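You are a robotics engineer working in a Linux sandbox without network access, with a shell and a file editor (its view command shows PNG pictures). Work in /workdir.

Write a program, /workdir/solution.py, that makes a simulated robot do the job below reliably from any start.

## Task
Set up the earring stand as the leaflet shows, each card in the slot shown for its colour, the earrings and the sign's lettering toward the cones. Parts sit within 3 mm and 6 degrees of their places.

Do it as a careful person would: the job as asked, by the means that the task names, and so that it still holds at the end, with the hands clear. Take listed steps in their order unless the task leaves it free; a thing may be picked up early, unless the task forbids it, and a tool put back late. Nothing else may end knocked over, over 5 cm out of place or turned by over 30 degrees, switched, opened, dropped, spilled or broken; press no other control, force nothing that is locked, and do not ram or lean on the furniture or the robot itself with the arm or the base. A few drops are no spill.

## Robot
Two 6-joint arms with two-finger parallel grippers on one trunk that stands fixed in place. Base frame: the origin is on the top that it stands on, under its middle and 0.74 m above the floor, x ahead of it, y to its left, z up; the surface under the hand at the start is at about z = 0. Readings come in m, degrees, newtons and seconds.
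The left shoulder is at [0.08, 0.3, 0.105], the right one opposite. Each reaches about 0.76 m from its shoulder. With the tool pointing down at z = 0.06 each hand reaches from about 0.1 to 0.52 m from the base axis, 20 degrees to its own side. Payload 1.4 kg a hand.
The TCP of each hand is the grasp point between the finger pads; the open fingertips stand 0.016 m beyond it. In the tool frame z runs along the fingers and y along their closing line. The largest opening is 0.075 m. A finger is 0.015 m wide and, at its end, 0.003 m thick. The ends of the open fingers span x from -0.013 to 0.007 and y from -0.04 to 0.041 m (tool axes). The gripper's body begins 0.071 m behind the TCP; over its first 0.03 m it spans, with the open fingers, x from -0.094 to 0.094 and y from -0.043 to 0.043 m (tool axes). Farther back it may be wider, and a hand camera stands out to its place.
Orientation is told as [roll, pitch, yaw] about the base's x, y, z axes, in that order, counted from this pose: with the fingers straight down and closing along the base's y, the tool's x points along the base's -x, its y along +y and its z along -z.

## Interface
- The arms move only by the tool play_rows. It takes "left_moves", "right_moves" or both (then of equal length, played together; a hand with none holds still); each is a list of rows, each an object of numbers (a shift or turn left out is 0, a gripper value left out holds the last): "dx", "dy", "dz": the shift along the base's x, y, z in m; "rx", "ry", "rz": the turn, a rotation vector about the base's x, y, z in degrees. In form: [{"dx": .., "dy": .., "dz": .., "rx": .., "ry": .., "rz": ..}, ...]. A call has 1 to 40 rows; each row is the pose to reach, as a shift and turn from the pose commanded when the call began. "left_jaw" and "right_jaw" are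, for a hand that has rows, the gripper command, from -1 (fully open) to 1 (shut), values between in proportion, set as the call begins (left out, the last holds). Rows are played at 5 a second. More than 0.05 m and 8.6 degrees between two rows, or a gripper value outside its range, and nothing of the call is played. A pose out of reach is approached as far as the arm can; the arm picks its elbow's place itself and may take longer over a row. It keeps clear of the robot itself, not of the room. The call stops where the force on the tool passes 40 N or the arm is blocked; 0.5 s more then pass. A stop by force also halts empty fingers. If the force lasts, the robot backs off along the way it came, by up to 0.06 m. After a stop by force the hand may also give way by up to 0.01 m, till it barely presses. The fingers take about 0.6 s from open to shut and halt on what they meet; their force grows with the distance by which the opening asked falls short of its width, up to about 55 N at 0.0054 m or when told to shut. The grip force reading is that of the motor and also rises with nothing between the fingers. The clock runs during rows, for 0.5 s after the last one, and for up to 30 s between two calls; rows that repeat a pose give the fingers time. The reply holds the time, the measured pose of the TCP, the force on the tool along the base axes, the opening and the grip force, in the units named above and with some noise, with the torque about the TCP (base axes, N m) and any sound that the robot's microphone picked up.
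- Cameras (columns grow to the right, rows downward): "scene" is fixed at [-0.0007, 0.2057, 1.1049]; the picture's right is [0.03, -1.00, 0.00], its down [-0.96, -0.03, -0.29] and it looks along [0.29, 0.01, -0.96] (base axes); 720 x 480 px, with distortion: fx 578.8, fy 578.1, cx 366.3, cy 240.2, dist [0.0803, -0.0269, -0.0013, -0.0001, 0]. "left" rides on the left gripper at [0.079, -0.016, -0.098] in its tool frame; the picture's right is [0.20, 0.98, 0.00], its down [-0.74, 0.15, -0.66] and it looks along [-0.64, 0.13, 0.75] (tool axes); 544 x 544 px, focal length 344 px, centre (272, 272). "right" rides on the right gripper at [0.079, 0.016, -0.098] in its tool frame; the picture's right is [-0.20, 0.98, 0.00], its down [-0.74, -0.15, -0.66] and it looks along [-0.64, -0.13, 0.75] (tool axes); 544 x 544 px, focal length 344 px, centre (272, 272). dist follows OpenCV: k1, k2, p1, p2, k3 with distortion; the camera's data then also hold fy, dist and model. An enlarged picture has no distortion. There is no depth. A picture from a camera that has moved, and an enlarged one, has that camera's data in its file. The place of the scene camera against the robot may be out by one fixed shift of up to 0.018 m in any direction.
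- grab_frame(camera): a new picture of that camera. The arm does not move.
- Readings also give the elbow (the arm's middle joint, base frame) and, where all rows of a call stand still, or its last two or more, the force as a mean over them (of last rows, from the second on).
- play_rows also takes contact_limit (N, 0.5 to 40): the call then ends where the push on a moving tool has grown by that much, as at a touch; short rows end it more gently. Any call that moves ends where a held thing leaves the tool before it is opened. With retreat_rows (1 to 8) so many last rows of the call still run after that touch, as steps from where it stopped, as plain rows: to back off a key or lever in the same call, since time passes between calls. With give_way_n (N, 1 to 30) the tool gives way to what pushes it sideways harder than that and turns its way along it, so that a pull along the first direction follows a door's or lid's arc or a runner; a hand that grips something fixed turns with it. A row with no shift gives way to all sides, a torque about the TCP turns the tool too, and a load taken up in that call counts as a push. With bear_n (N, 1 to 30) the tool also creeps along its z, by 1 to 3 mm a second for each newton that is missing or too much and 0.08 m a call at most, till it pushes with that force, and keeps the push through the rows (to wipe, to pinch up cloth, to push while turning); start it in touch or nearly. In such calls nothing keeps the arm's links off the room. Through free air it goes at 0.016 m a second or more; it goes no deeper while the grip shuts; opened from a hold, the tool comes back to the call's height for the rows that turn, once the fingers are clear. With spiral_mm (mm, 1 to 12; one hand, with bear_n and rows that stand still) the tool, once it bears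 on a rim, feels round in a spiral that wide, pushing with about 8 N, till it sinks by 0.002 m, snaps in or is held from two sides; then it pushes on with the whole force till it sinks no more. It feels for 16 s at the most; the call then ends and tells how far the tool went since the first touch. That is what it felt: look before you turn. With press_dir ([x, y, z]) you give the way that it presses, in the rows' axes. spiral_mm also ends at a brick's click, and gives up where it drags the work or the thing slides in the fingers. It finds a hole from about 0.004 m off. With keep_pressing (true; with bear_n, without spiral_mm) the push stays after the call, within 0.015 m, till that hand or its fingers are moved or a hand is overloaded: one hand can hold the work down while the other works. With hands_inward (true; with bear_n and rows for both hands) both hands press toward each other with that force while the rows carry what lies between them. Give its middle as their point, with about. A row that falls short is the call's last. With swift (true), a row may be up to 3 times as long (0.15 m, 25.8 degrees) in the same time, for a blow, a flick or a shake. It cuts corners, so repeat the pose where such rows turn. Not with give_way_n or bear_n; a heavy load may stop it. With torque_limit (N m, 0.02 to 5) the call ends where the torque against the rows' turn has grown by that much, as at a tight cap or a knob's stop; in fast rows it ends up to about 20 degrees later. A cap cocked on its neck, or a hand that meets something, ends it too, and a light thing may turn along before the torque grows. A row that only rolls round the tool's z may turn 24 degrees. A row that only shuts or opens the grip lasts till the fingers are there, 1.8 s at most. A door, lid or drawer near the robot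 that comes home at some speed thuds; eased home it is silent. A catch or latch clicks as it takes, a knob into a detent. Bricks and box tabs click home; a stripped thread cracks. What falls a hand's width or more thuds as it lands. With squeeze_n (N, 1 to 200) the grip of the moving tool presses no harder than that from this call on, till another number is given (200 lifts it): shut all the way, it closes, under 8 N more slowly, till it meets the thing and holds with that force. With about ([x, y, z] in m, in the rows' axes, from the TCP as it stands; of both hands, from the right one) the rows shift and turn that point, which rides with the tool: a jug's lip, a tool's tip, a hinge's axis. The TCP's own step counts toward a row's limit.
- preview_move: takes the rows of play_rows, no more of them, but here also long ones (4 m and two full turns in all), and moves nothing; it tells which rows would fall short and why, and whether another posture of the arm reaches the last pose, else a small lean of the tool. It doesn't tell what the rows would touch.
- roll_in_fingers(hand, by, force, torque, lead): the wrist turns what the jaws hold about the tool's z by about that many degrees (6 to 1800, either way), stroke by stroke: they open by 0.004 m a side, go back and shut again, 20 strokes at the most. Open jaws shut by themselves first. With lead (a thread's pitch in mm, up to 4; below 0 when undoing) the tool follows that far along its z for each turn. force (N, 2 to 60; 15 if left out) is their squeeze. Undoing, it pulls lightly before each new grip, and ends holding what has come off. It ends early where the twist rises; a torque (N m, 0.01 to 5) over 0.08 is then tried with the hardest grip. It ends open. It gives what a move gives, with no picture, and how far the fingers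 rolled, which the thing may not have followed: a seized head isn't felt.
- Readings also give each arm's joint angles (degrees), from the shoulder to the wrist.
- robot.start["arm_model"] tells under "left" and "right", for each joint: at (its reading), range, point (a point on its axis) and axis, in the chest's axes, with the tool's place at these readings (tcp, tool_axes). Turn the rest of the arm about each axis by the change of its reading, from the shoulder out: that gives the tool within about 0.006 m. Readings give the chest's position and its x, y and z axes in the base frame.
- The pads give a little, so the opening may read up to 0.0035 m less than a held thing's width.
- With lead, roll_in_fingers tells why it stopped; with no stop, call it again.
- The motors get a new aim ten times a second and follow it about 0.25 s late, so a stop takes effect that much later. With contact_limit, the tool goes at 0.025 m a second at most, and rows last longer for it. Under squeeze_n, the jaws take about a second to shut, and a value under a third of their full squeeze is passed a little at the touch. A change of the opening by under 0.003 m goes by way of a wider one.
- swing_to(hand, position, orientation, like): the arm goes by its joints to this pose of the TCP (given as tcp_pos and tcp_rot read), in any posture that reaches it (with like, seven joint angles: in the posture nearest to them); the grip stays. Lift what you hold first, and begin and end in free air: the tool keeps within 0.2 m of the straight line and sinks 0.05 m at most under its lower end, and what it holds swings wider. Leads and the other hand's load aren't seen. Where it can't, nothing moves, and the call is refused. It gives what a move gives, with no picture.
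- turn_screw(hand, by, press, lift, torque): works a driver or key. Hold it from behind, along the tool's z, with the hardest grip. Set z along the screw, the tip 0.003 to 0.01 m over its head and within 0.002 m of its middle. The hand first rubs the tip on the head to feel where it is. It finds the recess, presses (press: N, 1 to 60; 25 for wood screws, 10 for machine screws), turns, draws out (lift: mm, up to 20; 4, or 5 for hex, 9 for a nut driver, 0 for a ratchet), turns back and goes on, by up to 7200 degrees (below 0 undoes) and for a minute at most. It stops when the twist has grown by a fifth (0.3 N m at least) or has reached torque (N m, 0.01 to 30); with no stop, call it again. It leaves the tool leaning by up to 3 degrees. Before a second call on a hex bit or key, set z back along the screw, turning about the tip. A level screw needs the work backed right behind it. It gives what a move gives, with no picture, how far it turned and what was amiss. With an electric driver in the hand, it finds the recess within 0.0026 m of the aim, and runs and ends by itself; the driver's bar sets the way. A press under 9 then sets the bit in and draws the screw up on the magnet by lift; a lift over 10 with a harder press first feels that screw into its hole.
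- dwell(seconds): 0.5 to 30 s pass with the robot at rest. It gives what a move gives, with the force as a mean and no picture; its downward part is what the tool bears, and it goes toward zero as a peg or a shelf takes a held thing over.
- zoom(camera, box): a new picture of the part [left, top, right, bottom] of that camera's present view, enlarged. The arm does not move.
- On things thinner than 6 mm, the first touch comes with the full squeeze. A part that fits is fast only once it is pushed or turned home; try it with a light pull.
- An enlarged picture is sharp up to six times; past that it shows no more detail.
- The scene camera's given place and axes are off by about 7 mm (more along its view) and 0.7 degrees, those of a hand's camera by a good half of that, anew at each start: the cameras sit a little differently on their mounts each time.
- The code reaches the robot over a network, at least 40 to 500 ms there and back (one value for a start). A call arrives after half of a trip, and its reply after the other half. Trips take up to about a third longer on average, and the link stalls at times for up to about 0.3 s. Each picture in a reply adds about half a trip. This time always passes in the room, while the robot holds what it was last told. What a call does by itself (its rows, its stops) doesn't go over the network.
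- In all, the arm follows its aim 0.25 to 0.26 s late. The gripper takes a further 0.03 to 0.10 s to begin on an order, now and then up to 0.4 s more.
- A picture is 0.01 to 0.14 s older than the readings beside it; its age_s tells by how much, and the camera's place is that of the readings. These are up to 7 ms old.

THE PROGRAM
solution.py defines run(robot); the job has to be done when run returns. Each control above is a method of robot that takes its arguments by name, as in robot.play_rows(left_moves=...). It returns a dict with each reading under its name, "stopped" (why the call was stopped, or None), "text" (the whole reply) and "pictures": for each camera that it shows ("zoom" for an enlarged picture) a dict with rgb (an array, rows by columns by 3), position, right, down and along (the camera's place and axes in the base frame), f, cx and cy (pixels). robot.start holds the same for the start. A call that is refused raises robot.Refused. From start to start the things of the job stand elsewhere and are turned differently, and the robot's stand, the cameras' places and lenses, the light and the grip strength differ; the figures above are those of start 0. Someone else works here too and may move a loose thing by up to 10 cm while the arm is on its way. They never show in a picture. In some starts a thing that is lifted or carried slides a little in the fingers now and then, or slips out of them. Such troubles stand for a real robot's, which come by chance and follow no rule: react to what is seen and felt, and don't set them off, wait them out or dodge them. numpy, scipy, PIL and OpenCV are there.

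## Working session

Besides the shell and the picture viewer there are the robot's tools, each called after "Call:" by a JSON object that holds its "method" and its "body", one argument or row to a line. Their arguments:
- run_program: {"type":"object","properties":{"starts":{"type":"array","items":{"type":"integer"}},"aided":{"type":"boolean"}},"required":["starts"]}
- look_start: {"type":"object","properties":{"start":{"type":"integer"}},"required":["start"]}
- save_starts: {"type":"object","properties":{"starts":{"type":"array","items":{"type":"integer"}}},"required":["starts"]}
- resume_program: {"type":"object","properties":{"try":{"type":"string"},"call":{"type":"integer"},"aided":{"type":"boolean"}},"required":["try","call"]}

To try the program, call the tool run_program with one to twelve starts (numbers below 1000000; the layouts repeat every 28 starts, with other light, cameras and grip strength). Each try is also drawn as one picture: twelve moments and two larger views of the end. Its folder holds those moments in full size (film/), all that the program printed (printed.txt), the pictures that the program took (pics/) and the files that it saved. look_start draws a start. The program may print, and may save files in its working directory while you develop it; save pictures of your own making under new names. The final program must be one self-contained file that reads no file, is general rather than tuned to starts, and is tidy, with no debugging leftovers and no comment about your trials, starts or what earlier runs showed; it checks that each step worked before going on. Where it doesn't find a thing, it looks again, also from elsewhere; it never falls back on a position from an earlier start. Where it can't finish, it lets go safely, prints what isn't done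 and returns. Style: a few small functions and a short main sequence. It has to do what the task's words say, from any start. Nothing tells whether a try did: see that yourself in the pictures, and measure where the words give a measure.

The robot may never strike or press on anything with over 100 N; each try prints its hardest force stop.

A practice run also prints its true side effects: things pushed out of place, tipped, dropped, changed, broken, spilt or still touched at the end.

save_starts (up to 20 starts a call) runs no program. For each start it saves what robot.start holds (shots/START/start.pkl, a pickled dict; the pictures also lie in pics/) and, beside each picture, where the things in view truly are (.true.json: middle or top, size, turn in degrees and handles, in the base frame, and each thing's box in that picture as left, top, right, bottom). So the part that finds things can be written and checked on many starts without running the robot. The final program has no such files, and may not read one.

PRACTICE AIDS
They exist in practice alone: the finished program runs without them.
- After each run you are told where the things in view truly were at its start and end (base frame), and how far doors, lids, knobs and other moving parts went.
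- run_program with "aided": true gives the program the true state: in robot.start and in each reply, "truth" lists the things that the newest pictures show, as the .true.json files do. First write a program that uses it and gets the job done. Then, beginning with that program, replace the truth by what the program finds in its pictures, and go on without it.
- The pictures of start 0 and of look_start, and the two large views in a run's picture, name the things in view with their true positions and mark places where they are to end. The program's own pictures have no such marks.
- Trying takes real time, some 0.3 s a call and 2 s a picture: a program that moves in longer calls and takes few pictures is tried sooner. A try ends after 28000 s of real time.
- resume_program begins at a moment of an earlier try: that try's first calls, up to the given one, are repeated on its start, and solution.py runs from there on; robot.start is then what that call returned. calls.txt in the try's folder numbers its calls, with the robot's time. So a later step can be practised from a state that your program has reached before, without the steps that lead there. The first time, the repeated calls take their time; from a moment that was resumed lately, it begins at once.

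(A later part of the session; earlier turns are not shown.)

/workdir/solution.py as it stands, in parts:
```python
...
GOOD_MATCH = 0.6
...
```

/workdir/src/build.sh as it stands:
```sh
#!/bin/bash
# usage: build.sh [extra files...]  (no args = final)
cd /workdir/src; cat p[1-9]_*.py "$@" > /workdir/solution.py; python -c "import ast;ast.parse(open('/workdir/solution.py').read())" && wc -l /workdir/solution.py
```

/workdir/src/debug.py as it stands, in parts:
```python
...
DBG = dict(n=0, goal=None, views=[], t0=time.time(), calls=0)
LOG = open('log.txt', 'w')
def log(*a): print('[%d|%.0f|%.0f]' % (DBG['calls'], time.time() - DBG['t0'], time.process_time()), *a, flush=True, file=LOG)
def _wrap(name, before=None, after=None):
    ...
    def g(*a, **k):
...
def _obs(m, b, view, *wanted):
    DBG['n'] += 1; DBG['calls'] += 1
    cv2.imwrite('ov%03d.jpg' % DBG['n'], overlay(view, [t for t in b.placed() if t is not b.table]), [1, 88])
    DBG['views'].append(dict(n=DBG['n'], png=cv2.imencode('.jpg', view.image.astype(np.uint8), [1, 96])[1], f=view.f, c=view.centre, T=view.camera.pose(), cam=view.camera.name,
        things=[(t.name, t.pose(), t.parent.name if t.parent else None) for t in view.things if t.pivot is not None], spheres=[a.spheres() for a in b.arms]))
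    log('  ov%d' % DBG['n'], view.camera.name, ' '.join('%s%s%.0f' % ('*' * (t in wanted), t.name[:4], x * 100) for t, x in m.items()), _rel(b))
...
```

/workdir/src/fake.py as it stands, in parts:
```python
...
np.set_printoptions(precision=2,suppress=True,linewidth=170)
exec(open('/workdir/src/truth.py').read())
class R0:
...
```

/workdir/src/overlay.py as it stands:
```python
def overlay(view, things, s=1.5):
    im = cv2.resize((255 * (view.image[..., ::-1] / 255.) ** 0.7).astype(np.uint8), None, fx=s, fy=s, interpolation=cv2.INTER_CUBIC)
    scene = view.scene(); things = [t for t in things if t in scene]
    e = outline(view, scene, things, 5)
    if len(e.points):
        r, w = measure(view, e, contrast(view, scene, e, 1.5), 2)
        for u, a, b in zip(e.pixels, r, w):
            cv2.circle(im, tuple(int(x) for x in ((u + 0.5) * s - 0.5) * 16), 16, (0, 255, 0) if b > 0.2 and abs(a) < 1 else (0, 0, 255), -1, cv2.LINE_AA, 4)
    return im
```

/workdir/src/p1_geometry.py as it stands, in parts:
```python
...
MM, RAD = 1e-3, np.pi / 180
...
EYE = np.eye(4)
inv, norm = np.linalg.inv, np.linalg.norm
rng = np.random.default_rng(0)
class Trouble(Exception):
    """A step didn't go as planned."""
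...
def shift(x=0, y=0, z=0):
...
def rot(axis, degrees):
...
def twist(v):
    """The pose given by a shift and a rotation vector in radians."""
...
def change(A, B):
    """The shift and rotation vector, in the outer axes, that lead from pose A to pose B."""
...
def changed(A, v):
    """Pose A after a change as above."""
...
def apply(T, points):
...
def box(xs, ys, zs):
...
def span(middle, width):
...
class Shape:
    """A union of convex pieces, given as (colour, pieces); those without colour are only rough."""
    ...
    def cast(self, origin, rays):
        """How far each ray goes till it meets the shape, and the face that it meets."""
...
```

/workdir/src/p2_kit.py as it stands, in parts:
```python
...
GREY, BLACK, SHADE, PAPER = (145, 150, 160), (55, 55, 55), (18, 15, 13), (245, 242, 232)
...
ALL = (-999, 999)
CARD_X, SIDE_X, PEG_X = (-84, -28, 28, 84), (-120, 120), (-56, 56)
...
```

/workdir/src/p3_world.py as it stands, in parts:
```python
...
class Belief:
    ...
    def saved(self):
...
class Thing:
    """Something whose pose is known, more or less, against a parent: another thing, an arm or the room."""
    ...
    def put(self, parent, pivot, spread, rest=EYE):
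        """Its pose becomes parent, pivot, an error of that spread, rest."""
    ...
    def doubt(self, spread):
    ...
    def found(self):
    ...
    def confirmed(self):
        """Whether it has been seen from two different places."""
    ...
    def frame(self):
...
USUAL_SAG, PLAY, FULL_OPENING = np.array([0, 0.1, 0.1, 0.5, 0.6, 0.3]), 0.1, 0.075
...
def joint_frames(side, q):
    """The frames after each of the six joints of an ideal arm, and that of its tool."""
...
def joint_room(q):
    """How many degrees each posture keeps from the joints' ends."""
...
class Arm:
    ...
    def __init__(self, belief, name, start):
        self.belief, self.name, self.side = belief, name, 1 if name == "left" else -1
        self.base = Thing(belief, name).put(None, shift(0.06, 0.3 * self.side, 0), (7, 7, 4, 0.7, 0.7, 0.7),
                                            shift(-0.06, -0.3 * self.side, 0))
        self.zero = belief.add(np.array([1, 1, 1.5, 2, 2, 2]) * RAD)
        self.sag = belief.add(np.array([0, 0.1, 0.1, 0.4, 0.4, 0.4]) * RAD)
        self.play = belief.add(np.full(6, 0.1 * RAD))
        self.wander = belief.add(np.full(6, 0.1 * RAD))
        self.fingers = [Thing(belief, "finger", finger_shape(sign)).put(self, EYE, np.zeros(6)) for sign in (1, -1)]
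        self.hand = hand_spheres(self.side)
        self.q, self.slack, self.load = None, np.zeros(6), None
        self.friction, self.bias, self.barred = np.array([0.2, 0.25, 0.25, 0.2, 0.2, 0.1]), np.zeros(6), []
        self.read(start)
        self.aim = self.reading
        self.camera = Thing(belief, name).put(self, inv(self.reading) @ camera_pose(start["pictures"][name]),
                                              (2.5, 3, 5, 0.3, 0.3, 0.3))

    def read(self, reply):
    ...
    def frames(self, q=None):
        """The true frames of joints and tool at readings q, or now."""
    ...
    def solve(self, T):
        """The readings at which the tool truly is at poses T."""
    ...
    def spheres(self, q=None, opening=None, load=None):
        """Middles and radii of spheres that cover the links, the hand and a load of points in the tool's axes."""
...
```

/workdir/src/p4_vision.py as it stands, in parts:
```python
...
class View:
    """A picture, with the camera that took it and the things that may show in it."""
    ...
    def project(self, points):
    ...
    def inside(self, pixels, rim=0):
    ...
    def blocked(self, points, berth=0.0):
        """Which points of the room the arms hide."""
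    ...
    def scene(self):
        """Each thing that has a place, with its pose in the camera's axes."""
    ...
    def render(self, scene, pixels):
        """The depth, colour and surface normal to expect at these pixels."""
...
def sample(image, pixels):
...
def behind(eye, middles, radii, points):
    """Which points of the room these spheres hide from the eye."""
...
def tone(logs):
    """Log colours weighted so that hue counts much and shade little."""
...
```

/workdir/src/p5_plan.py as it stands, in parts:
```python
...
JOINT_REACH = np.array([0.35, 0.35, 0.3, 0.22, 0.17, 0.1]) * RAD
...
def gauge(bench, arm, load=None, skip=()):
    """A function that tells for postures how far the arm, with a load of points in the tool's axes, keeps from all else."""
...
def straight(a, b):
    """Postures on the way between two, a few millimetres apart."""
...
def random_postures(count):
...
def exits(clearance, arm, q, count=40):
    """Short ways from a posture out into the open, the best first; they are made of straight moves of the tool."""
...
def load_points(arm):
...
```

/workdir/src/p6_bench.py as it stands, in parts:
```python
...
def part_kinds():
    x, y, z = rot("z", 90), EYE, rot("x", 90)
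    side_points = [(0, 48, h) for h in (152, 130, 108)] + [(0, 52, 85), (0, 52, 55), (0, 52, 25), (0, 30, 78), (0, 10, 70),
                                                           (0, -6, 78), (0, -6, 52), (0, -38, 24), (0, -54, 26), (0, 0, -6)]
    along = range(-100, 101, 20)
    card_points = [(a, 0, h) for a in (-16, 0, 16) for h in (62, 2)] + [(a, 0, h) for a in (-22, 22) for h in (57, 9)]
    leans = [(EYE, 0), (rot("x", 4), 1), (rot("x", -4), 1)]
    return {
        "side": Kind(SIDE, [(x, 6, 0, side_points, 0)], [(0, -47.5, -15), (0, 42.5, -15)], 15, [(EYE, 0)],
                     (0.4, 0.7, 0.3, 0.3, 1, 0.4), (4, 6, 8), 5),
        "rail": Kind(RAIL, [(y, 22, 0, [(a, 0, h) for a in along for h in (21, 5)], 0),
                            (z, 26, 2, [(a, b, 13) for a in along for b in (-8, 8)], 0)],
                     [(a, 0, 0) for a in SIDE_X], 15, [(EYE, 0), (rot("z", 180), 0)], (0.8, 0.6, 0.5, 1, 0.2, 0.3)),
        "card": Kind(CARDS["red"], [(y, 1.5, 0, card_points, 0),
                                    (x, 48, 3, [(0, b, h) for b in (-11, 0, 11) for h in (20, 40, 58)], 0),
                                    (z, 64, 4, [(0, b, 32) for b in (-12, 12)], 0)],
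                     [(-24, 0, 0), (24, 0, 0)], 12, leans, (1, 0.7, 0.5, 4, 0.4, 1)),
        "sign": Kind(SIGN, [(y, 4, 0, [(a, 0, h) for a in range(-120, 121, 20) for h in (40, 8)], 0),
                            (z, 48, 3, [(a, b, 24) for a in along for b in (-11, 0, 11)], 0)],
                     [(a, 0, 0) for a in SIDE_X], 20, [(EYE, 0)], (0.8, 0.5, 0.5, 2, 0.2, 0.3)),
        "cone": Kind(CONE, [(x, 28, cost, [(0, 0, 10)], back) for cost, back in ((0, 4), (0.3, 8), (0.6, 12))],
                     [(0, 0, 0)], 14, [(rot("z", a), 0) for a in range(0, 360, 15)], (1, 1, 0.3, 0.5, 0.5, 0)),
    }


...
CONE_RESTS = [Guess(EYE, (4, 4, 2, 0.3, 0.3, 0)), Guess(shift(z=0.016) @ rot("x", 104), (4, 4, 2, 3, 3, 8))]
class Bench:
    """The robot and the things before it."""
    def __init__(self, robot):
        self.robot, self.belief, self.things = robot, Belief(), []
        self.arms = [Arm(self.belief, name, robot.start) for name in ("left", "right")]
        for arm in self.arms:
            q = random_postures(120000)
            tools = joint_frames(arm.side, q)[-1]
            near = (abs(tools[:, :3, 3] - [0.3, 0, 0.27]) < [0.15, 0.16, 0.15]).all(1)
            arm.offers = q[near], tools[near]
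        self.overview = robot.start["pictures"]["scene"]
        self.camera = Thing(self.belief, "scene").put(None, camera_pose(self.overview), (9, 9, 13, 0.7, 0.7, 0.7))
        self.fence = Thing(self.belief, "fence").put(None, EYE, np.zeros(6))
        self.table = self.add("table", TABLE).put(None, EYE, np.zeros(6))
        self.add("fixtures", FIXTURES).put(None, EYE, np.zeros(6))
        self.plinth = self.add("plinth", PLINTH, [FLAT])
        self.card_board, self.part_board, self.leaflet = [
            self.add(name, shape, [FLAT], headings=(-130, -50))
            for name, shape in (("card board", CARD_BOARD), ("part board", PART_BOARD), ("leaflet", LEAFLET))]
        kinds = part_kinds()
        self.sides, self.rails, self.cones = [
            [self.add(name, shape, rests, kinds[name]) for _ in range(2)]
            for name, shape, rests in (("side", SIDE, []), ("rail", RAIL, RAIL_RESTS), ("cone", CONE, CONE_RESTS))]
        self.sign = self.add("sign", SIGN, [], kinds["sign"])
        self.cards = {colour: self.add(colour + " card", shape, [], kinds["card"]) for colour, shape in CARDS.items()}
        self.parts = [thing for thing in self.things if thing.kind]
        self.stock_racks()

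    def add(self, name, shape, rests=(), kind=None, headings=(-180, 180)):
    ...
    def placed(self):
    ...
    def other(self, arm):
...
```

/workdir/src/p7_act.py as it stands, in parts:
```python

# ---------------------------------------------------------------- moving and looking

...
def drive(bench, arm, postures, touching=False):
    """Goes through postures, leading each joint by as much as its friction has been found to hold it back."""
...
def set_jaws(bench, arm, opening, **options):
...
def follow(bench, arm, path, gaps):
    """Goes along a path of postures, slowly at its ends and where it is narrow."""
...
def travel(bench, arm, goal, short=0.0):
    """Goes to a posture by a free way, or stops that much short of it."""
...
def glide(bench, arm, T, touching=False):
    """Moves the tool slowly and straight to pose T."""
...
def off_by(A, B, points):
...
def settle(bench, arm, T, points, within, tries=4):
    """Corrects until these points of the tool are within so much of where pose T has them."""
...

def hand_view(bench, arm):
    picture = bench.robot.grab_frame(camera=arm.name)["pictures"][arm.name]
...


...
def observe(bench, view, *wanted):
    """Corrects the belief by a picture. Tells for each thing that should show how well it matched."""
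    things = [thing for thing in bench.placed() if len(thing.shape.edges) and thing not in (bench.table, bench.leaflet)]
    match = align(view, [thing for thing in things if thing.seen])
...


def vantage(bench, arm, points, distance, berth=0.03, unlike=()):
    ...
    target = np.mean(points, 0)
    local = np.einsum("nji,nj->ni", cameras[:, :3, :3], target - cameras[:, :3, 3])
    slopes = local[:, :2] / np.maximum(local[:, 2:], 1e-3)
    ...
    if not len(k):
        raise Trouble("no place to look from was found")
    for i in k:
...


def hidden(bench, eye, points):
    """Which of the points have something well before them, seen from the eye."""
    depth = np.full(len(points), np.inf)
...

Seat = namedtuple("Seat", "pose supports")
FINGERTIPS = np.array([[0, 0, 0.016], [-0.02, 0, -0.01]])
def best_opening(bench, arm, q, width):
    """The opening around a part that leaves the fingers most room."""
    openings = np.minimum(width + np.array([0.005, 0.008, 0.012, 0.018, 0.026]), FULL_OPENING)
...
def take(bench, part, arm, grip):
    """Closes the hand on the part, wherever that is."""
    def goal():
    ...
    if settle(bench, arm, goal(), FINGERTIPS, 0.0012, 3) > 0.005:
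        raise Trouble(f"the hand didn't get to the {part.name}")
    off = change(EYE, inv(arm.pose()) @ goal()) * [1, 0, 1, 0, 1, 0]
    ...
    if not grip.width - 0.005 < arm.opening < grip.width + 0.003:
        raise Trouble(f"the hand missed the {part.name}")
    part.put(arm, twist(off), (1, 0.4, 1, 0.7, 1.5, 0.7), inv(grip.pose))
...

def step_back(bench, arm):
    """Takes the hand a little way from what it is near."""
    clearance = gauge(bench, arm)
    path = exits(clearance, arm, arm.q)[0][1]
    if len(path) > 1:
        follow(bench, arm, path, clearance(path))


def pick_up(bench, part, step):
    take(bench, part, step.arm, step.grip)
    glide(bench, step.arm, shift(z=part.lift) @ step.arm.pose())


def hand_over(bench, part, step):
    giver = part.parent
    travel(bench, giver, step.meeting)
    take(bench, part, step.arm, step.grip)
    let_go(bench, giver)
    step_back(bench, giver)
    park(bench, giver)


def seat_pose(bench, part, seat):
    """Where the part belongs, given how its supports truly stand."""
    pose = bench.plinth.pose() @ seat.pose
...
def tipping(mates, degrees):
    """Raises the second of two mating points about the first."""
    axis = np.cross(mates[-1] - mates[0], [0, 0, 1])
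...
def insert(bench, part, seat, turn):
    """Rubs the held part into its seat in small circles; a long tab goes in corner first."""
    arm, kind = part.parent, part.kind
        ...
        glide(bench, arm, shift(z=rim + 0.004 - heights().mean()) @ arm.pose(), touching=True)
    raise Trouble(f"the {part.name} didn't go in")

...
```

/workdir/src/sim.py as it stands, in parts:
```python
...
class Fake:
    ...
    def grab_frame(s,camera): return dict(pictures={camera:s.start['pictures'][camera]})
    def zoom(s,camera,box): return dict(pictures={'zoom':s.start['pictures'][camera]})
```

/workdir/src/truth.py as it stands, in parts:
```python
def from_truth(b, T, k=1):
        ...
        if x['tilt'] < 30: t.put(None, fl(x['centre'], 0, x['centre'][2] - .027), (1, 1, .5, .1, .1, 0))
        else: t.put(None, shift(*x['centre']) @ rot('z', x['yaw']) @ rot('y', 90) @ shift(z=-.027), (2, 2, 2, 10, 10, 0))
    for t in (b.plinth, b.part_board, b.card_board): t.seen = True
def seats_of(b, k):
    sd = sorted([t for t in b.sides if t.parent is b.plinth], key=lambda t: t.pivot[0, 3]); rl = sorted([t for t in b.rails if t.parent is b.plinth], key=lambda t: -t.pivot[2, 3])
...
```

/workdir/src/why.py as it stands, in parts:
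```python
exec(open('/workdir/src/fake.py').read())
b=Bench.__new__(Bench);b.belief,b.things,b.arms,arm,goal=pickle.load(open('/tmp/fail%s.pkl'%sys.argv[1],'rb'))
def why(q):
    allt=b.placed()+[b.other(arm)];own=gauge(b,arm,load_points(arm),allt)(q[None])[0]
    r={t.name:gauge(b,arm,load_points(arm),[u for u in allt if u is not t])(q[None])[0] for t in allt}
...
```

```bash
cd /workdir/src; python - <<'E'
def sub(f,a,b):
    s=open(f).read();assert s.count(a)==1,(f,a,s.count(a));open(f,'w').write(s.replace(a,b))
sub('p6_bench.py','''[(x, 28, cost, [(0, 0, 10)], back) for cost, back in ((0, 4), (0.3, 8), (0.6, 12))],
                     [(0, 0, 0)], 14, [(rot("z", a), 0) for a in range(0, 360, 15)],''','''[(rot("z", a), 28, back / 15, [(0, 0, 10)], back) for a in range(10, 180, 20) for back in (4, 8, 12)],
                     [(0, 0, 0)], 14, [(rot("z", a), 0) for a in range(0, 360, 20)],''')
s=open('p7_act.py').read()
s=s[:s.index('def hand_view')].replace('moving and looking','moving')
s+='''def step_back(bench, arm):
    """Takes the hand a little way from what it is near."""
    clearance = gauge(bench, arm, load_points(arm))
    path = exits(clearance, arm, arm.q)[0].path
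    if len(path) > 1:
        follow(bench, arm, path, clearance(path))


def park(bench, arm, points=None):
    """Folds the arm up: so that the scene camera sees these points, or else far from the stand."""
    q = np.array([[arm.side * heading, *fold, 0, 0] for heading in range(-60, 91, 15) for fold in ((-70, 150, 20), (-25, 85, 70))], float)
    costs = abs(q[:, 0]) / 2000 - 20 * gauge(bench, arm, load_points(arm), bench.arms[:2 * (points is None)])(q) + 0.1 * (q[:, 1] > -50)
    if points is None:
        costs -= norm(arm.frames(q)[-1][:, :2, 3] - bench.plinth.pose()[:2, 3], axis=1).clip(0, 0.5) - (q[:, 0] * arm.side < -30)
    else:
        middles, radii = arm.spheres(q)
        costs += [2 * behind(bench.camera.pose()[:3, 3], each, radii + 0.01, points).mean() for each in middles]
        costs -= 0.15 * (norm(q - arm.q, axis=1) < 10)
    if norm(q[costs.argmin()] - arm.q) > 10:
        travel(bench, arm, q[costs.argmin()])

'''
open('p7_act.py','w').write(s)
E
cat > p8_find.py <<'E'

# ---------------------------------------------------------------- looking for things

UP = np.array([0, 0, 1.0])


def hand_view(bench, arm):
    picture = bench.robot.grab_frame(camera=arm.name)["pictures"][arm.name]
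    return View(picture, arm.camera, bench.things + arm.fingers, bench.arms)


def scene_view(bench, point, radius):
    """An enlarged picture of the scene camera around a point."""
    whole = View(bench.overview, bench.camera, [], [])
    point = apply(inv(bench.camera.pose()), np.array([point]))[0]
    half = whole.size / 2 * np.clip(2 * radius * whole.f / point[2] / whole.size[1], 1 / 6, 1)
    middle = np.clip(whole.project(point), half, whole.size - half)
    picture = bench.robot.zoom(camera="scene", box=[int(v) for v in (*(middle - half), *(middle + half))])["pictures"]["zoom"]
    return View(picture, bench.camera, bench.things + [finger for arm in bench.arms for finger in arm.fingers], bench.arms)


def wider_doubts(bench, thing):
    """How far a thing may have slid: in the fingers, in its seat or rack, or on the table."""
    if thing.parent in bench.arms:
        return (6, 0.5, 6, 1, 8, 1), (20, 0.5, 20, 1, 20, 1)
    return [(3, 3, 6, 4, 4, 2) if thing.parent else (8, 8, 0.1, 0.1, 0.1, 6)]


def observe(bench, view, *wanted):
    """Corrects the belief by a picture. Tells for each thing that should show how well it matched."""
    belief, known = bench.belief, [thing for thing in bench.placed() if thing.eyes and thing is not bench.leaflet]
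    match = align(view, known) if known else {}
    for thing in filter(Thing.found, wanted):
        if thing not in known or match.get(thing, 1) < GOOD_MATCH:
            match.update(align(view, [thing]))
        for spread in wider_doubts(bench, thing):
            if match.get(thing, 1) < 0.85:
                before = belief.saved()
                thing.doubt(spread)
                quality = align(view, [thing]).get(thing, 0)
                if quality > max(0.72, match[thing] + 0.15):
                    match[thing] = quality
                else:
                    belief.x, belief.cov = before
    for thing, quality in match.items():
        thing.eyes += [view.eye()] * int(quality > GOOD_MATCH)
    return match


def vantage(bench, arm, points, distance, toward, unlike):
    """A free posture from which the hand's camera has a good view of these points, from a new side; and its cost."""
    q = random_postures(60000)
    cameras = arm.base.pose() @ joint_frames(arm.side, q)[-1] @ arm.camera.pivot
    target, eyes = np.mean(points, 0), cameras[:, :3, 3]
    local = np.einsum("nji,nj->ni", cameras[:, :3, :3], target - eyes)
    slopes, sight = local[:, :2] / np.maximum(local[:, 2:], 1e-3), (eyes - target) / norm(local, axis=1, keepdims=True)
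    costs = 4 * norm(slopes - [0, -0.3], axis=1) + 5 * abs(np.log(np.maximum(local[:, 2], 1e-3) / distance))
    costs += 1.5 * norm((q - arm.q) * JOINT_REACH, axis=1) - 4 * sight @ toward + np.clip(q[:, 2] - 135, 0, None) / 10
    for eye in unlike:
        costs += np.clip(3 - norm(eyes - eye, axis=1) / 0.05, 0, None)
    k = np.argsort(costs)[:600]
    k = k[gauge(bench, arm, load_points(arm))(q[k]) >= 0.03][:25]
    for i in k:
        costs[i] += 6 * hidden(bench, eyes[i], points).mean()
    return (q[k[costs[k].argmin()]], costs[k].min()) if len(k) else (None, np.inf)


def hidden(bench, eye, points):
    """Which of the points have something well before them, seen from the eye."""
    depth = np.full(len(points), np.inf)
    for thing in bench.placed():
        back = inv(thing.pose())
        depth = np.minimum(depth, thing.shape.cast((back @ np.r_[eye, 1])[:3], (points - eye) @ back[:3, :3].T)[0])
    return (1 - depth) * norm(points - eye, axis=1) > 0.03


def look_at(bench, points, distance, toward=UP, unlike=(), arms=None):
    """A view of these points by the camera of the free hand that is placed best for it."""
    options = [(*vantage(bench, arm, points, distance, toward, unlike), arm) for arm in arms or bench.arms if not arm.load]
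    q, _, arm = min(options, key=lambda option: option[1], default=(None,) * 3)
    if q is None:
        raise Trouble("no place to look from was found")
    travel(bench, arm, q)
    return hand_view(bench, arm)


def inspect(bench, thing, good=GOOD_MATCH):
    """Looks at a thing from close by, from up to three sides. Tells whether it is where it is thought to be."""
    sizes, unlike, misses = thing.shape.high - thing.shape.low, list(thing.eyes[-1:]), 0
    for _ in range(3):
        face = thing.pose()[:3, sizes.argmin()] * (np.ptp(np.sort(sizes)[:2]) > 0.02)
        face *= -np.sign(face[0] - face[2]) if thing.seat is None else np.sign(face @ -bench.plinth.pose()[:3, 1])
        view = look_at(bench, apply(thing.pose(), thing.shape.grid[::4]), 0.17 + 0.45 * sizes.max(), 0.7 * UP + 0.6 * face, unlike)
        match = observe(bench, view, thing).get(thing)
        if match and match > good:
            return True
        misses += match is not None and 1 + (match < 0.4)
        if misses >= 2:
            break
        unlike.append(view.eye())
    return False


def looks(bench, places, radius):
    """Views of these places by the scene camera and by the hands' cameras, each round from other sides."""
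    unlike = []
    for turn in range(3):
        areas = [place + box(span(0, radius), span(0, radius), [0]) + rng.normal(size=3) * [0.03, 0.03, 0] * turn for place in places]
        for area in areas:
            for arm in bench.arms:
                park(bench, arm, area.mean(0) + (rng.random((200, 3)) - 0.5) * [1.6 * radius, 1.6 * radius, 0])
            yield scene_view(bench, area.mean(0), radius)
        for area in areas:
            try:
                view = look_at(bench, area, 0.22 + radius / 2, unlike=unlike)
            except Trouble:
                continue
            unlike.append(view.eye())
            yield view


def search(bench, things, places, radius, guesses=()):
    """Looks for things until each has been seen from two different places."""
    for view in looks(bench, places, radius):
        observe(bench, view)
        for thing in [thing for thing in things if not thing.found() and spot(view, thing, guesses) > GOOD_MATCH]:
            if not inspect(bench, thing):
                thing.pivot = None
        if all(thing.found() for thing in things):
            return
    raise Trouble("not found: " + ", ".join(thing.name for thing in things if not thing.found()))


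def fence_off(bench, unseen):
    """Keeps the arms off the walls and the next table, and above the height of whatever hasn't been seen yet."""
    if bench.card_board.confirmed():
        x, y = bench.card_board.pose()[:2, 3] / MM
        blocks = [((x + 395, 999), ALL, ALL), (ALL, (y + 880, 999), ALL), (ALL, (-999, y - 330), (0, 80))]
    else:
        blocks = [((660, 999), ALL, ALL), (ALL, (520, 999), ALL)]
    blocks += [((near, 999), ALL, (0, height)) for near, height in ((130, 70), (380, 250)) if height <= unseen]
    bench.fence.shape = Shape((None, [box(*block) for block in blocks]))


def wake(bench, arm):
    """Learns from the fingers how the camera sits on the hand, and draws the arm up and back."""
    backdrop = Thing(bench.belief, "backdrop", Shape((GREY, [box(ALL, ALL, (300, 310))]))).put(arm, EYE, np.zeros(6))
    align(View(bench.robot.start["pictures"][arm.name], arm.camera, arm.fingers + [backdrop], []), arm.fingers)
    for goal in (arm.q + [0, -25, 20, -2, 0, 0], np.array([0, -25, 85, 70, 0, 0])):
        path = straight(arm.q, goal)
        follow(bench, arm, path, np.full(len(path), 0.03))


def calibrate(bench, arm, board):
    """Learns the arm's errors by looking at the plinth and a board from several postures."""
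    unlike = []
    park(bench, bench.other(arm))
    for thing in (board, bench.plinth, bench.plinth, board):
        view = look_at(bench, apply(thing.pose(), box(span(0, 0.16), span(0, 0.16), [0.02])), 0.28, unlike=unlike, arms=[arm])
        observe(bench, view)
        unlike.append(view.eye())


def face_colour(view, card):
    """The log colour that shows at a card's place, or NaN where too little of it shows."""
    points = apply(card.pose(), box(np.linspace(-20, 20, 9), [0], np.linspace(16, 60, 9)) * MM)
    local = apply(inv(view.camera.pose()), points)
    pixels = view.project(local)
    k = view.inside(pixels) & ~view.blocked(points) & (abs(view.render(view.scene(), pixels)[0] - local[:, 2]) < 0.003)
    return np.log(np.median(sample(view.image, pixels[k]), axis=0) + 15) if k.sum() > 15 else np.full(3, np.nan)


def sort_cards(bench):
    """Tells by their colours which card stands where in the racks."""
    cards, seen, unlike = list(bench.cards.values()), [], []
    while len(seen) < 2 or np.isnan(seen).all(0).any():
        if len(seen) == 6:
            raise Trouble("the cards' colours couldn't be seen")
        view = look_at(bench, np.array([card.middle() for card in cards]), 0.3, 0.7 * (UP - bench.card_board.pose()[:3, 1]), unlike)
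        observe(bench, view)
        seen.append([face_colour(view, card) for card in cards])
        unlike.append(view.eye())
    seen, expected = np.nanmean(seen, axis=0), np.log([np.add(card.shape.colour, 15) for card in cards])
    order = linear_sum_assignment(cdist(tone(expected - expected.mean(0)), tone(seen - seen.mean(0)), "sqeuclidean"))[1]
    for card, place in zip(cards, [cards[i].pivot for i in order]):
        card.put(bench.card_board, place, (1, 1, 0.3, 4, 0.3, 1))
    observe(bench, view, *cards)


def survey(bench):
    """Finds everything on the table."""
    for arm in bench.arms:
        wake(bench, arm)
    columns, tiles = box([0.33], (0.1, 0.4, -0.2), [0.01]), box((0.17, 0.46), (-0.3, 0, 0.3, 0.55), [0.01])
    fence_off(bench, 250)
    search(bench, [bench.plinth, bench.part_board, bench.card_board, bench.leaflet], columns, 0.45)
    fence_off(bench, 70)
    calibrate(bench, bench.arms[1], bench.card_board)
    sort_cards(bench)
    calibrate(bench, bench.arms[0], bench.part_board)
    observe(bench, scene_view(bench, bench.part_board.middle(), 0.25), *bench.sides, bench.sign)
    search(bench, bench.rails, columns[[1, 0, 2]], 0.33)
    search(bench, bench.cones, tiles[np.argsort(tiles[:, 1])], 0.19)
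    fence_off(bench, 0)

E
cat > p9_job.py <<'E'

# ---------------------------------------------------------------- handling a part

Seat = namedtuple("Seat", "pose supports")
FINGERTIPS = np.array([[0, 0, 0.016], [-0.02, 0, -0.01]])


def best_opening(bench, arm, q, width):
    """The opening around a part that leaves the fingers most room."""
    openings = np.minimum(width + np.array([0.005, 0.008, 0.012, 0.018, 0.026]), FULL_OPENING)
    gaps = gauge(bench, arm, skip=bench.arms + [arm.load])(np.tile(q, (len(openings), 1)), openings)
    return openings[np.argmax(np.minimum(gaps, (openings - width) / 2) + 0.05 * openings)]


def expect(bench, view, *things):
    """Corrects the belief by a picture, which must not show that one of these things has gone."""
    match = observe(bench, view, *things)
    for thing in things:
        if match.get(thing, 1) < (0.45 if thing.parent else GOOD_MATCH) and not thing.trusted:
            raise Trouble(f"the {thing.name} isn't where it was")


def holds(arm, width):
    return max(width - 0.005, 0.0002) < arm.opening < width + 0.003


def take(bench, part, arm, grip):
    """Closes the hand on the part, wherever that is."""
    def goal():
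        return part.pose() @ grip.pose

    set_jaws(bench, arm, best_opening(bench, arm, arm.solve(goal()), grip.width))
    lookout = arm.solve(goal() @ shift(y=-0.028 * arm.side, z=-0.055))
    if joint_room(lookout) > 2 and gauge(bench, arm)(lookout[None])[0] > 0.012:
        travel(bench, arm, lookout)
    else:
        travel(bench, arm, arm.solve(goal()), short=0.06)
    expect(bench, hand_view(bench, arm), part)
    travel(bench, arm, arm.solve(goal()))
    if not part.parent:
        expect(bench, hand_view(bench, arm), part)
    if settle(bench, arm, goal(), FINGERTIPS, 0.0012, 3) > 0.005:
        raise Trouble(f"the hand didn't get to the {part.name}")
    off = change(EYE, inv(arm.pose()) @ goal()) * [1, 0, 1, 0, 1, 0]
    part.trusted = False
    set_jaws(bench, arm, 0, squeeze_n=40)
    if not holds(arm, grip.width):
        raise Trouble(f"the hand missed the {part.name}")
    part.put(arm, twist(off), (1, 0.4, 1, 0.7, 1.5, 0.7), inv(grip.pose))
    arm.load, arm.width = part, grip.width


def let_go(bench, arm):
    opening = best_opening(bench, arm, arm.q, max(arm.opening, arm.width))
    arm.load = None
    set_jaws(bench, arm, opening)
    step_back(bench, arm)


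def pick_up(bench, part, step):
    park(bench, bench.other(step.arm))
    take(bench, part, step.arm, step.grip)
    glide(bench, step.arm, shift(z=part.lift) @ step.arm.pose())
    observe(bench, hand_view(bench, step.arm), part)


def hand_over(bench, part, step):
    giver = part.parent
    travel(bench, giver, step.meeting)
    part.doubt((0.7, 0.1, 0.7, 0.2, 1, 0.2))
    take(bench, part, step.arm, step.grip)
    let_go(bench, giver)
    park(bench, giver)


def seat_pose(bench, part, seat):
    """Where the part belongs, given how its supports truly stand."""
    pose = bench.plinth.pose() @ seat.pose
    if not seat.supports:
        return pose
    mates = apply(pose, part.kind.mates)
    moves = np.array([apply(thing.pose() @ inv(thing.frame() @ thing.rest), mate[None])[0] - mate for thing, mate in zip(seat.supports, mates)])
    across = mates[1] - mates[0]
    return changed(pose, np.r_[moves.mean(0), np.cross(across, moves[1] - moves[0]) / (across @ across)])


def tipping(mates, degrees):
    """Raises the second of two mating points about the first."""
    axis = np.cross(mates[-1] - mates[0], [0, 0, 1])
    return changed(shift(*mates[0]), np.r_[0, 0, 0, axis / (norm(axis) + 1e-9) * degrees * RAD]) @ shift(*-mates[0])


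def insert(bench, part, seat, turn):
    """Rubs the held part into its seat in small circles; a long tab goes in corner first."""
    arm, kind = part.parent, part.kind
    mates = apply(inv(arm.pose()) @ part.pose(), kind.mates)

    def tool(height, aside=(0, 0), tip=0, inward=0):
        lean = shift(*inward * (corners[-1] - corners[0])) @ tipping(corners, tip)
        return shift(z=height) @ seat_pose(bench, part, seat) @ shift(*aside) @ lean @ turn @ inv(part.pose()) @ arm.pose()

    def heights():
        return off_by(part.pose(), seat_pose(bench, part, seat) @ turn, kind.mates)[:, 2]

    def look():
        observe(bench, hand_view(bench, arm), part)
        expect(bench, scene_view(bench, part.middle(), 0.17), bench.plinth)

    def rub(rim, radius, tip):
        t = np.linspace(0, 1, 24 if radius > 2 else 10 if radius > 1 else 5)
        angles = np.arange(len(t)) + rng.random() * 7
        circle = np.c_[np.cos(angles), np.sin(angles) * (1 - 0.13 * tip)] * np.interp(t, [0, 0.15, 0.55, 0.8, 1], [0, 1, 1, 0.3, 0])[:, None]
        poses = [tool(max(rim - np.interp(u, [0, 0.15, 0.6, 1], [-1, 2, 6, 8]) * MM, -0.004), radius * MM * aside,
                      tip * np.interp(u, [0.7, 0.9], [1, 0]), tip / 100 * np.interp(u, [0.5, 0.7, 0.9, 1], [1, -1, -1, 0]))
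                 for u, aside in zip(t, circle)]
        drive(bench, arm, arm.solve(np.array(poses)), touching=True)
        return heights().mean() < rim - 0.0045

    corners = kind.mates[np.argsort(norm(mates, axis=1))]
    if joint_room(arm.solve(tool(kind.rise, tip=kind.tip))) < 3:
        corners = corners[::-1]
    travel(bench, arm, arm.solve(tool(kind.rise)), short=0.025)
    part.doubt((0.7, 0.1, 0.7, 0.2, 1, 0.2))
    look()
    travel(bench, arm, arm.solve(tool(kind.rise, tip=kind.tip, inward=kind.tip / 100)))
    rim = kind.depth
    for attempt in range(8):
        if attempt % 2 == 0:
            look()
        settle(bench, arm, tool(rim + 0.004, tip=kind.tip, inward=kind.tip / 100), mates, 0.001, 2)
        sinking = rub(rim, kind.rub[attempt % len(kind.rub)], kind.tip)
        while sinking and heights().max() > 0.001:
            sinking = rub(heights().mean(), 1, 0)
        part.doubt((0.7, 0.1, 0.7, 0.2, 1, 0.2))
        if heights().max() < 0.0025:
            observe(bench, hand_view(bench, arm), part)
            if heights().max() < 0.004:
                return
        rim = kind.depth if kind.tip else min(kind.depth, heights().max() + 0.002)
        glide(bench, arm, shift(z=rim + 0.004 - heights().mean()) @ arm.pose(), touching=True)
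    raise Trouble(f"the {part.name} didn't go in")


def set_down(bench, part, seat, turn):
    arm = part.parent
    insert(bench, part, seat, turn)
    part.put(bench.plinth, seat.pose, part.kind.play)
    part.seat, part.lift = seat, part.kind.rise
    let_go(bench, arm)
    match = observe(bench, hand_view(bench, arm), part).get(part, 0)
    if not (match > 0.75 or inspect(bench, part)) or not in_seat(bench, part):
        part.seat = None
        raise Trouble(f"the {part.name} doesn't sit in its place")


def in_seat(bench, part):
    return norm(off_by(part.pose(), seat_pose(bench, part, part.seat), part.kind.mates), axis=1).max() < 0.003


# ---------------------------------------------------------------- the job

def relocate(bench, thing):
    """Makes sure of a thing's place, and looks for it if it has gone."""
    if thing.found():
        thing.last = thing.middle()
        thing.trusted = inspect(bench, thing) and norm(thing.middle() - thing.last) < 0.005
        if thing.trusted:
            return
    thing.pivot, thing.lift = None, 0.018
    search(bench, [thing], [np.r_[thing.last[:2], 0.01]], 0.2 + 0.4 * norm(thing.shape.high - thing.shape.low))


def recover(bench, part):
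    """Brings the hands and the belief back into a known state after trouble."""
    for arm in bench.arms:
        if arm.load and not holds(arm, arm.width):
            arm.load = None
            if part.parent is arm:
                part.last, part.pivot = part.middle(), None
        if not arm.load or arm.load.parent is not arm:
            let_go(bench, arm)
    for arm in sorted(bench.arms, key=lambda arm: bool(arm.load)):
        park(bench, arm)
    if observe(bench, scene_view(bench, bench.plinth.middle(), 0.25), bench.plinth).get(bench.plinth, 0) < 0.75:
        relocate(bench, bench.plinth)
    if part.parent not in bench.arms or not part.found():
        relocate(bench, part)


def mount(bench, options):
    """Puts one of these parts into one of the seats that go with it."""
    held = [option for option in options if option[0].parent in bench.arms and option[0].found()]
    plans = []
    for part, seats in held or sorted(options, key=lambda option: len(option[0].failures)):
        if part.found():
            plans.append((*plan_route(bench, part, seats), part))
            if plans[-1][2] < 5:
                break
    route, choice, _, part = min(plans, key=lambda plan: plan[2], default=(None, None, None, options[0][0]))
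    step = None
    try:
        if not route:
            raise Trouble(f"no way to its place was found for the {part.name}")
        step = route[0]
        if not held:
            pick_up(bench, part, step)
        for step in route[1:]:
            hand_over(bench, part, step)
        set_down(bench, part, *choice)
    except Trouble:
        part.failures += [(step.arm, step.grip.pose)] if step else []
        recover(bench, part)
        raise


def leaflet_steps(bench):
    """The steps that the leaflet shows, each as its parts with the seats that they may take."""
    def shared(parts, seats):
        return [(part, seats) for part in parts]

    yield shared(bench.sides, [Seat(shift(x * MM, 0.0225, 0.022), ()) for x in SIDE_X])
    sides = sorted(bench.sides, key=lambda side: side.pivot[0, 3])
    for y, z in ((-0.0155, 0.047), (0.0325, 0.097)):
        yield shared(bench.rails, [Seat(shift(0, y, z), sides)])
    rails = sorted(bench.rails, key=lambda rail: -rail.pivot[2, 3])
    for rail, colours in zip(rails, (("yellow", "blue", "orange", "black"), ("red", "white", "green", "pink"))):
        yield [(bench.cards[colour], [Seat(rail.pivot @ shift(x * MM, 0, 0.014), [rail, rail])]) for colour, x in zip(colours, CARD_X)]
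    yield [(bench.sign, [Seat(shift(0, 0.0705, 0.1795), sides)])]
    yield shared(bench.cones, [Seat(shift(x * MM, -0.066, 0.022), ()) for x in PEG_X])


def open_options(bench, step):
    taken = {id(part.seat) for part in bench.parts}
    options = [(part, [seat for seat in seats if id(seat) not in taken]) for part, seats in step if not part.seat]
    return [option for option in options if option[1]]


def carry_out(bench, step):
    troubles = 0
    while open_options(bench, step):
        try:
            mount(bench, open_options(bench, step))
        except Trouble as trouble:
            print("Trying again:", trouble)
            troubles += 1
            if troubles > 8:
                raise


def run(robot):
    bench = Bench(robot)
    try:
        survey(bench)
        for step in leaflet_steps(bench):
            carry_out(bench, step)
        for arm in bench.arms:
            park(bench, arm)
    except Trouble as trouble:
        print("Giving up:", trouble)
    missing = [part.name for part in bench.parts if not part.seat]
    print("Not done: " + ", ".join(missing) if missing else "The stand is set up.")
E
sed -i 's/        self.q, self.slack, self.load = None, np.zeros(6), None/        self.q, self.slack, self.load, self.width = None, np.zeros(6), None, 0/' p3_world.py
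python - <<'E'
s=open('/workdir/src/debug.py').read()
s=s.replace("if t.pivot is not None], spheres","if t.found()], spheres")
s+='''
def _vt(t):
    T = t.pose(); return '%s yaw %.0f up %.2f' % (t.middle() * 1e3, np.degrees(np.arctan2(T[1, 0], T[0, 0])), T[2, 2])
_spot = spot
def spot(view, thing, guesses=()):
    r = _spot(view, thing, guesses); log('   spot', thing.name, '%.2f' % r, _vt(thing) if thing.found() else ''); return r
_wrap('inspect', after=lambda r, b, t, *a: log('   inspected', t.name, r, _vt(t)))
_wrap('sort_cards', after=lambda r, b: log('CARDS', [c for c in sorted(b.cards, key=lambda c: (b.cards[c].pivot[1, 3], b.cards[c].pivot[0, 3]))]))
_wrap('plan_route', after=lambda r, b, p, s: log('ROUTE', p.name, r[0] and [x.arm.name for x in r[0]], '%.1f' % r[2]))
def _rec(b, p): DBG['goal'] = None; log('RECOVER', p.name, traceback.format_exc()[-700:])
_wrap('recover', before=_rec)
_print = print
def print(*a, **k):
    _print(*a, **k)
    if 'file' not in k: log('PRINT', *a)
def _sv(r, b):
    for t in [b.plinth] + b.rails + b.cones: log('FOUND', t.name, _vt(t))
    log('SURVEYED')
    if globals().get('ONLY_SURVEY'): raise Trouble('survey only')
_wrap('survey', after=_sv)
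_run = run
def run(robot):
    try: _run(robot)
    except Exception: log(traceback.format_exc()); _print(traceback.format_exc()[-600:])
    pickle.dump(DBG['views'], open('views.pkl', 'wb'))
'''
s=s.replace("def log(*a): print(","def log(*a): __import__('builtins').print(")
open('/workdir/src/debug.py','w').write(s)
s=open('/workdir/src/truth.py').read()
s=s[:s.index('def seats_of')]
s=s.replace("    for t in (b.plinth, b.part_board, b.card_board): t.seen = True\n","    for t in (b.plinth, b.part_board, b.card_board): t.eyes = [np.zeros(3), np.ones(3)]\n    fence_off(b, 0)\n")
s='\n'.join(l for l in s.split('\n') if "'walls'" not in l)
s=s.replace("t.put(None, shift(*x['centre']) @ rot('z', x['yaw']) @ rot('y', 90) @ shift(z=-.027), (2, 2, 2, 10, 10, 0))","t.put(None, fl(x['centre'], x['yaw'] + 90) @ shift(y=.026) @ CONE_RESTS[1].pose, (2, 2, 2, 10, 10, 0))")
open('/workdir/src/truth.py','w').write(s)
E
cat > t4.py <<'E'
# kinematic dry run of the whole job
exec(open('/workdir/src/sim.py').read())
import traceback
def log(*a): print(s,'%.0f'%(time.time()-t0),R.rows,R.calls,*a,flush=True)
def align(v,things,*a,**k): return {t:1 for t in things}
_t=take
def take(b,p,a,g): R.width=g.width;_t(b,p,a,g)
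_f=find_path
def find_path(b,arm,goal):
    t=time.time()
    try: return _f(b,arm,goal)
    except Trouble: pickle.dump((b.belief,b.things,b.arms,b.fence,arm,goal),open('/tmp/fail%d.pkl'%s,'wb'));log('  FAIL path',[x.name for x in traceback.extract_stack()[-5:-2]]);raise
    finally:
        if time.time()-t>5: log('  slow %.0f'%(time.time()-t),arm.name,arm.load and arm.load.name,gauge(b,arm,load_points(arm))(np.array([arm.q,goal]))*1e3,traceback.extract_stack()[-3].name)
_p=plan_route
def plan_route(b,p,se):
    t=time.time();r=_p(b,p,se);OUT.append('%s:%s%.0f'%(p.name[:3],''.join(x.arm.name[0] for x in r[0] or []),r[2]));return r
def survey(b):
    fence_off(b,250)
    for a in b.arms: wake(b,a)
    from_truth(b,R.start['truth'])
    b.cones=[c for c in b.cones if c.found()]
KINDS=part_kinds();part_kinds=lambda:KINDS
for s in map(int,sys.argv[1:]):
    t0=time.time();R=Fake(s);OUT=[]
    try: run(R)
    except Exception: print(traceback.format_exc())
    log(*OUT)
E
sed -i 's/b.belief,b.things,b.arms,arm,goal=/b.belief,b.things,b.arms,b.fence,arm,goal=/; s/allt=b.placed()+\[b.other(arm)\]/allt=b.placed()+[b.other(arm),b.fence]/' why.py
export OMP_NUM_THREADS=1; (timeout 560 python t4.py 0 > /tmp/a0.txt 2>&1 & timeout 560 python t4.py 2 > /tmp/a2.txt 2>&1; wait); cat /tmp/a0.txt /tmp/a2.txt
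```

```text
Traceback (most recent call last):
  File "/workdir/src/t4.py", line 26, in <module>
    try: run(R)
         ~~~^^^
  File "/workdir/src/p9_job.py", line 255, in run
    carry_out(bench, step)
    ~~~~~~~~~^^^^^^^^^^^^^
  File "/workdir/src/p9_job.py", line 242, in carry_out
    mount(bench, open_options(bench, step))
    ~~~~~^^^^^^^^^^^^^^^^^^^^^^^^^^^^^^^^^^
  File "/workdir/src/p9_job.py", line 209, in mount
    set_down(bench, part, *choice)
    ~~~~~~~~^^^^^^^^^^^^^^^^^^^^^^
  File "/workdir/src/p9_job.py", line 146, in set_down
    insert(bench, part, seat, turn)
    ~~~~~~^^^^^^^^^^^^^^^^^^^^^^^^^
  File "/workdir/src/p9_job.py", line 122, in insert
    travel(bench, arm, arm.solve(tool(kind.rise)), short=0.025)
    ~~~~~~^^^^^^^^^^^^^^^^^^^^^^^^^^^^^^^^^^^^^^^^^^^^^^^^^^^^^
  File "/workdir/src/p7_act.py", line 68, in travel
    path, gaps = find_path(bench, arm, goal)
                 ~~~~~~~~~^^^^^^^^^^^^^^^^^^
  File "/workdir/src/t4.py", line 11, in find_path
    try: return _f(b,arm,goal)
                ~~^^^^^^^^^^^^
  File "/workdir/src/p5_plan.py", line 116, in find_path
    ways = [exits(clearance, arm, q) for q in (arm.q, goal)]
            ~~~~~^^^^^^^^^^^^^^^^^^^
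  File "/workdir/src/p5_plan.py", line 87, in exits
    gaps[k] = clearance(lines[k])
              ~~~~~~~~~^^^^^^^^^^
  File "/workdir/src/p5_plan.py", line 29, in clearance
    near = np.flatnonzero((outside - sizes).reshape(len(q), -1) < gaps[:, None])
                          ~~~~~~~~~~~~~~~~~~~~~~~~~^^^^^^^^^^^^
ValueError: cannot reshape array of size 0 into shape (0,newaxis)

0 21 679 75 sid:inf sid:l1 sid:l1 rai:l3 rai:l3 yel:rl14 blu:r3 yel:lrl18 ora:l5 bla:r5
2 113 2572 264   slow 18 left None [12.62 39.4 ] park
2 167 2828 287   FAIL path ['mount', 'set_down', 'insert']
2 167 2828 287   slow 27 left cone [15.38  4.99] insert
2 175 2829 288   slow 8 left cone [15.38 27.71] park
Trying again: no free way was found
The stand is set up.
2 201 3234 318 sid:inf sid:l3 sid:lrl14 rai:l3 rai:l3 yel:rlr16 blu:rlr17 ora:l11 bla:rlr17 yel:rlr17 blu:rlr17 bla:rlrl22 blu:rlr19 bla:rlrl21 bla:rlrl21 red:r4 whi:rlr16 gre:r4 whi:rlr17 pin:lrl18 pin:lrl18 sig:lrl15 con:lr13 con:l5 con:l6 con:lr13
```

```bash
cd /workdir/src; python - <<'E'
def sub(f,a,b):
    s=open(f).read();assert s.count(a)==1,(f,a,s.count(a));open(f,'w').write(s.replace(a,b))
sub('p5_plan.py','.reshape(len(q), -1) < gaps','.reshape(len(q), len(radii) - 2) < gaps')
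sub('p9_job.py','if plans[-1][2] < 5:','if plans[-1][2] < (5 if len(options) < 3 else 20):')
E
echo "ONLY_SURVEY = True" > xs.py; ./build.sh overlay.py debug.py xs.py
```

```text
1804 /workdir/solution.py
```

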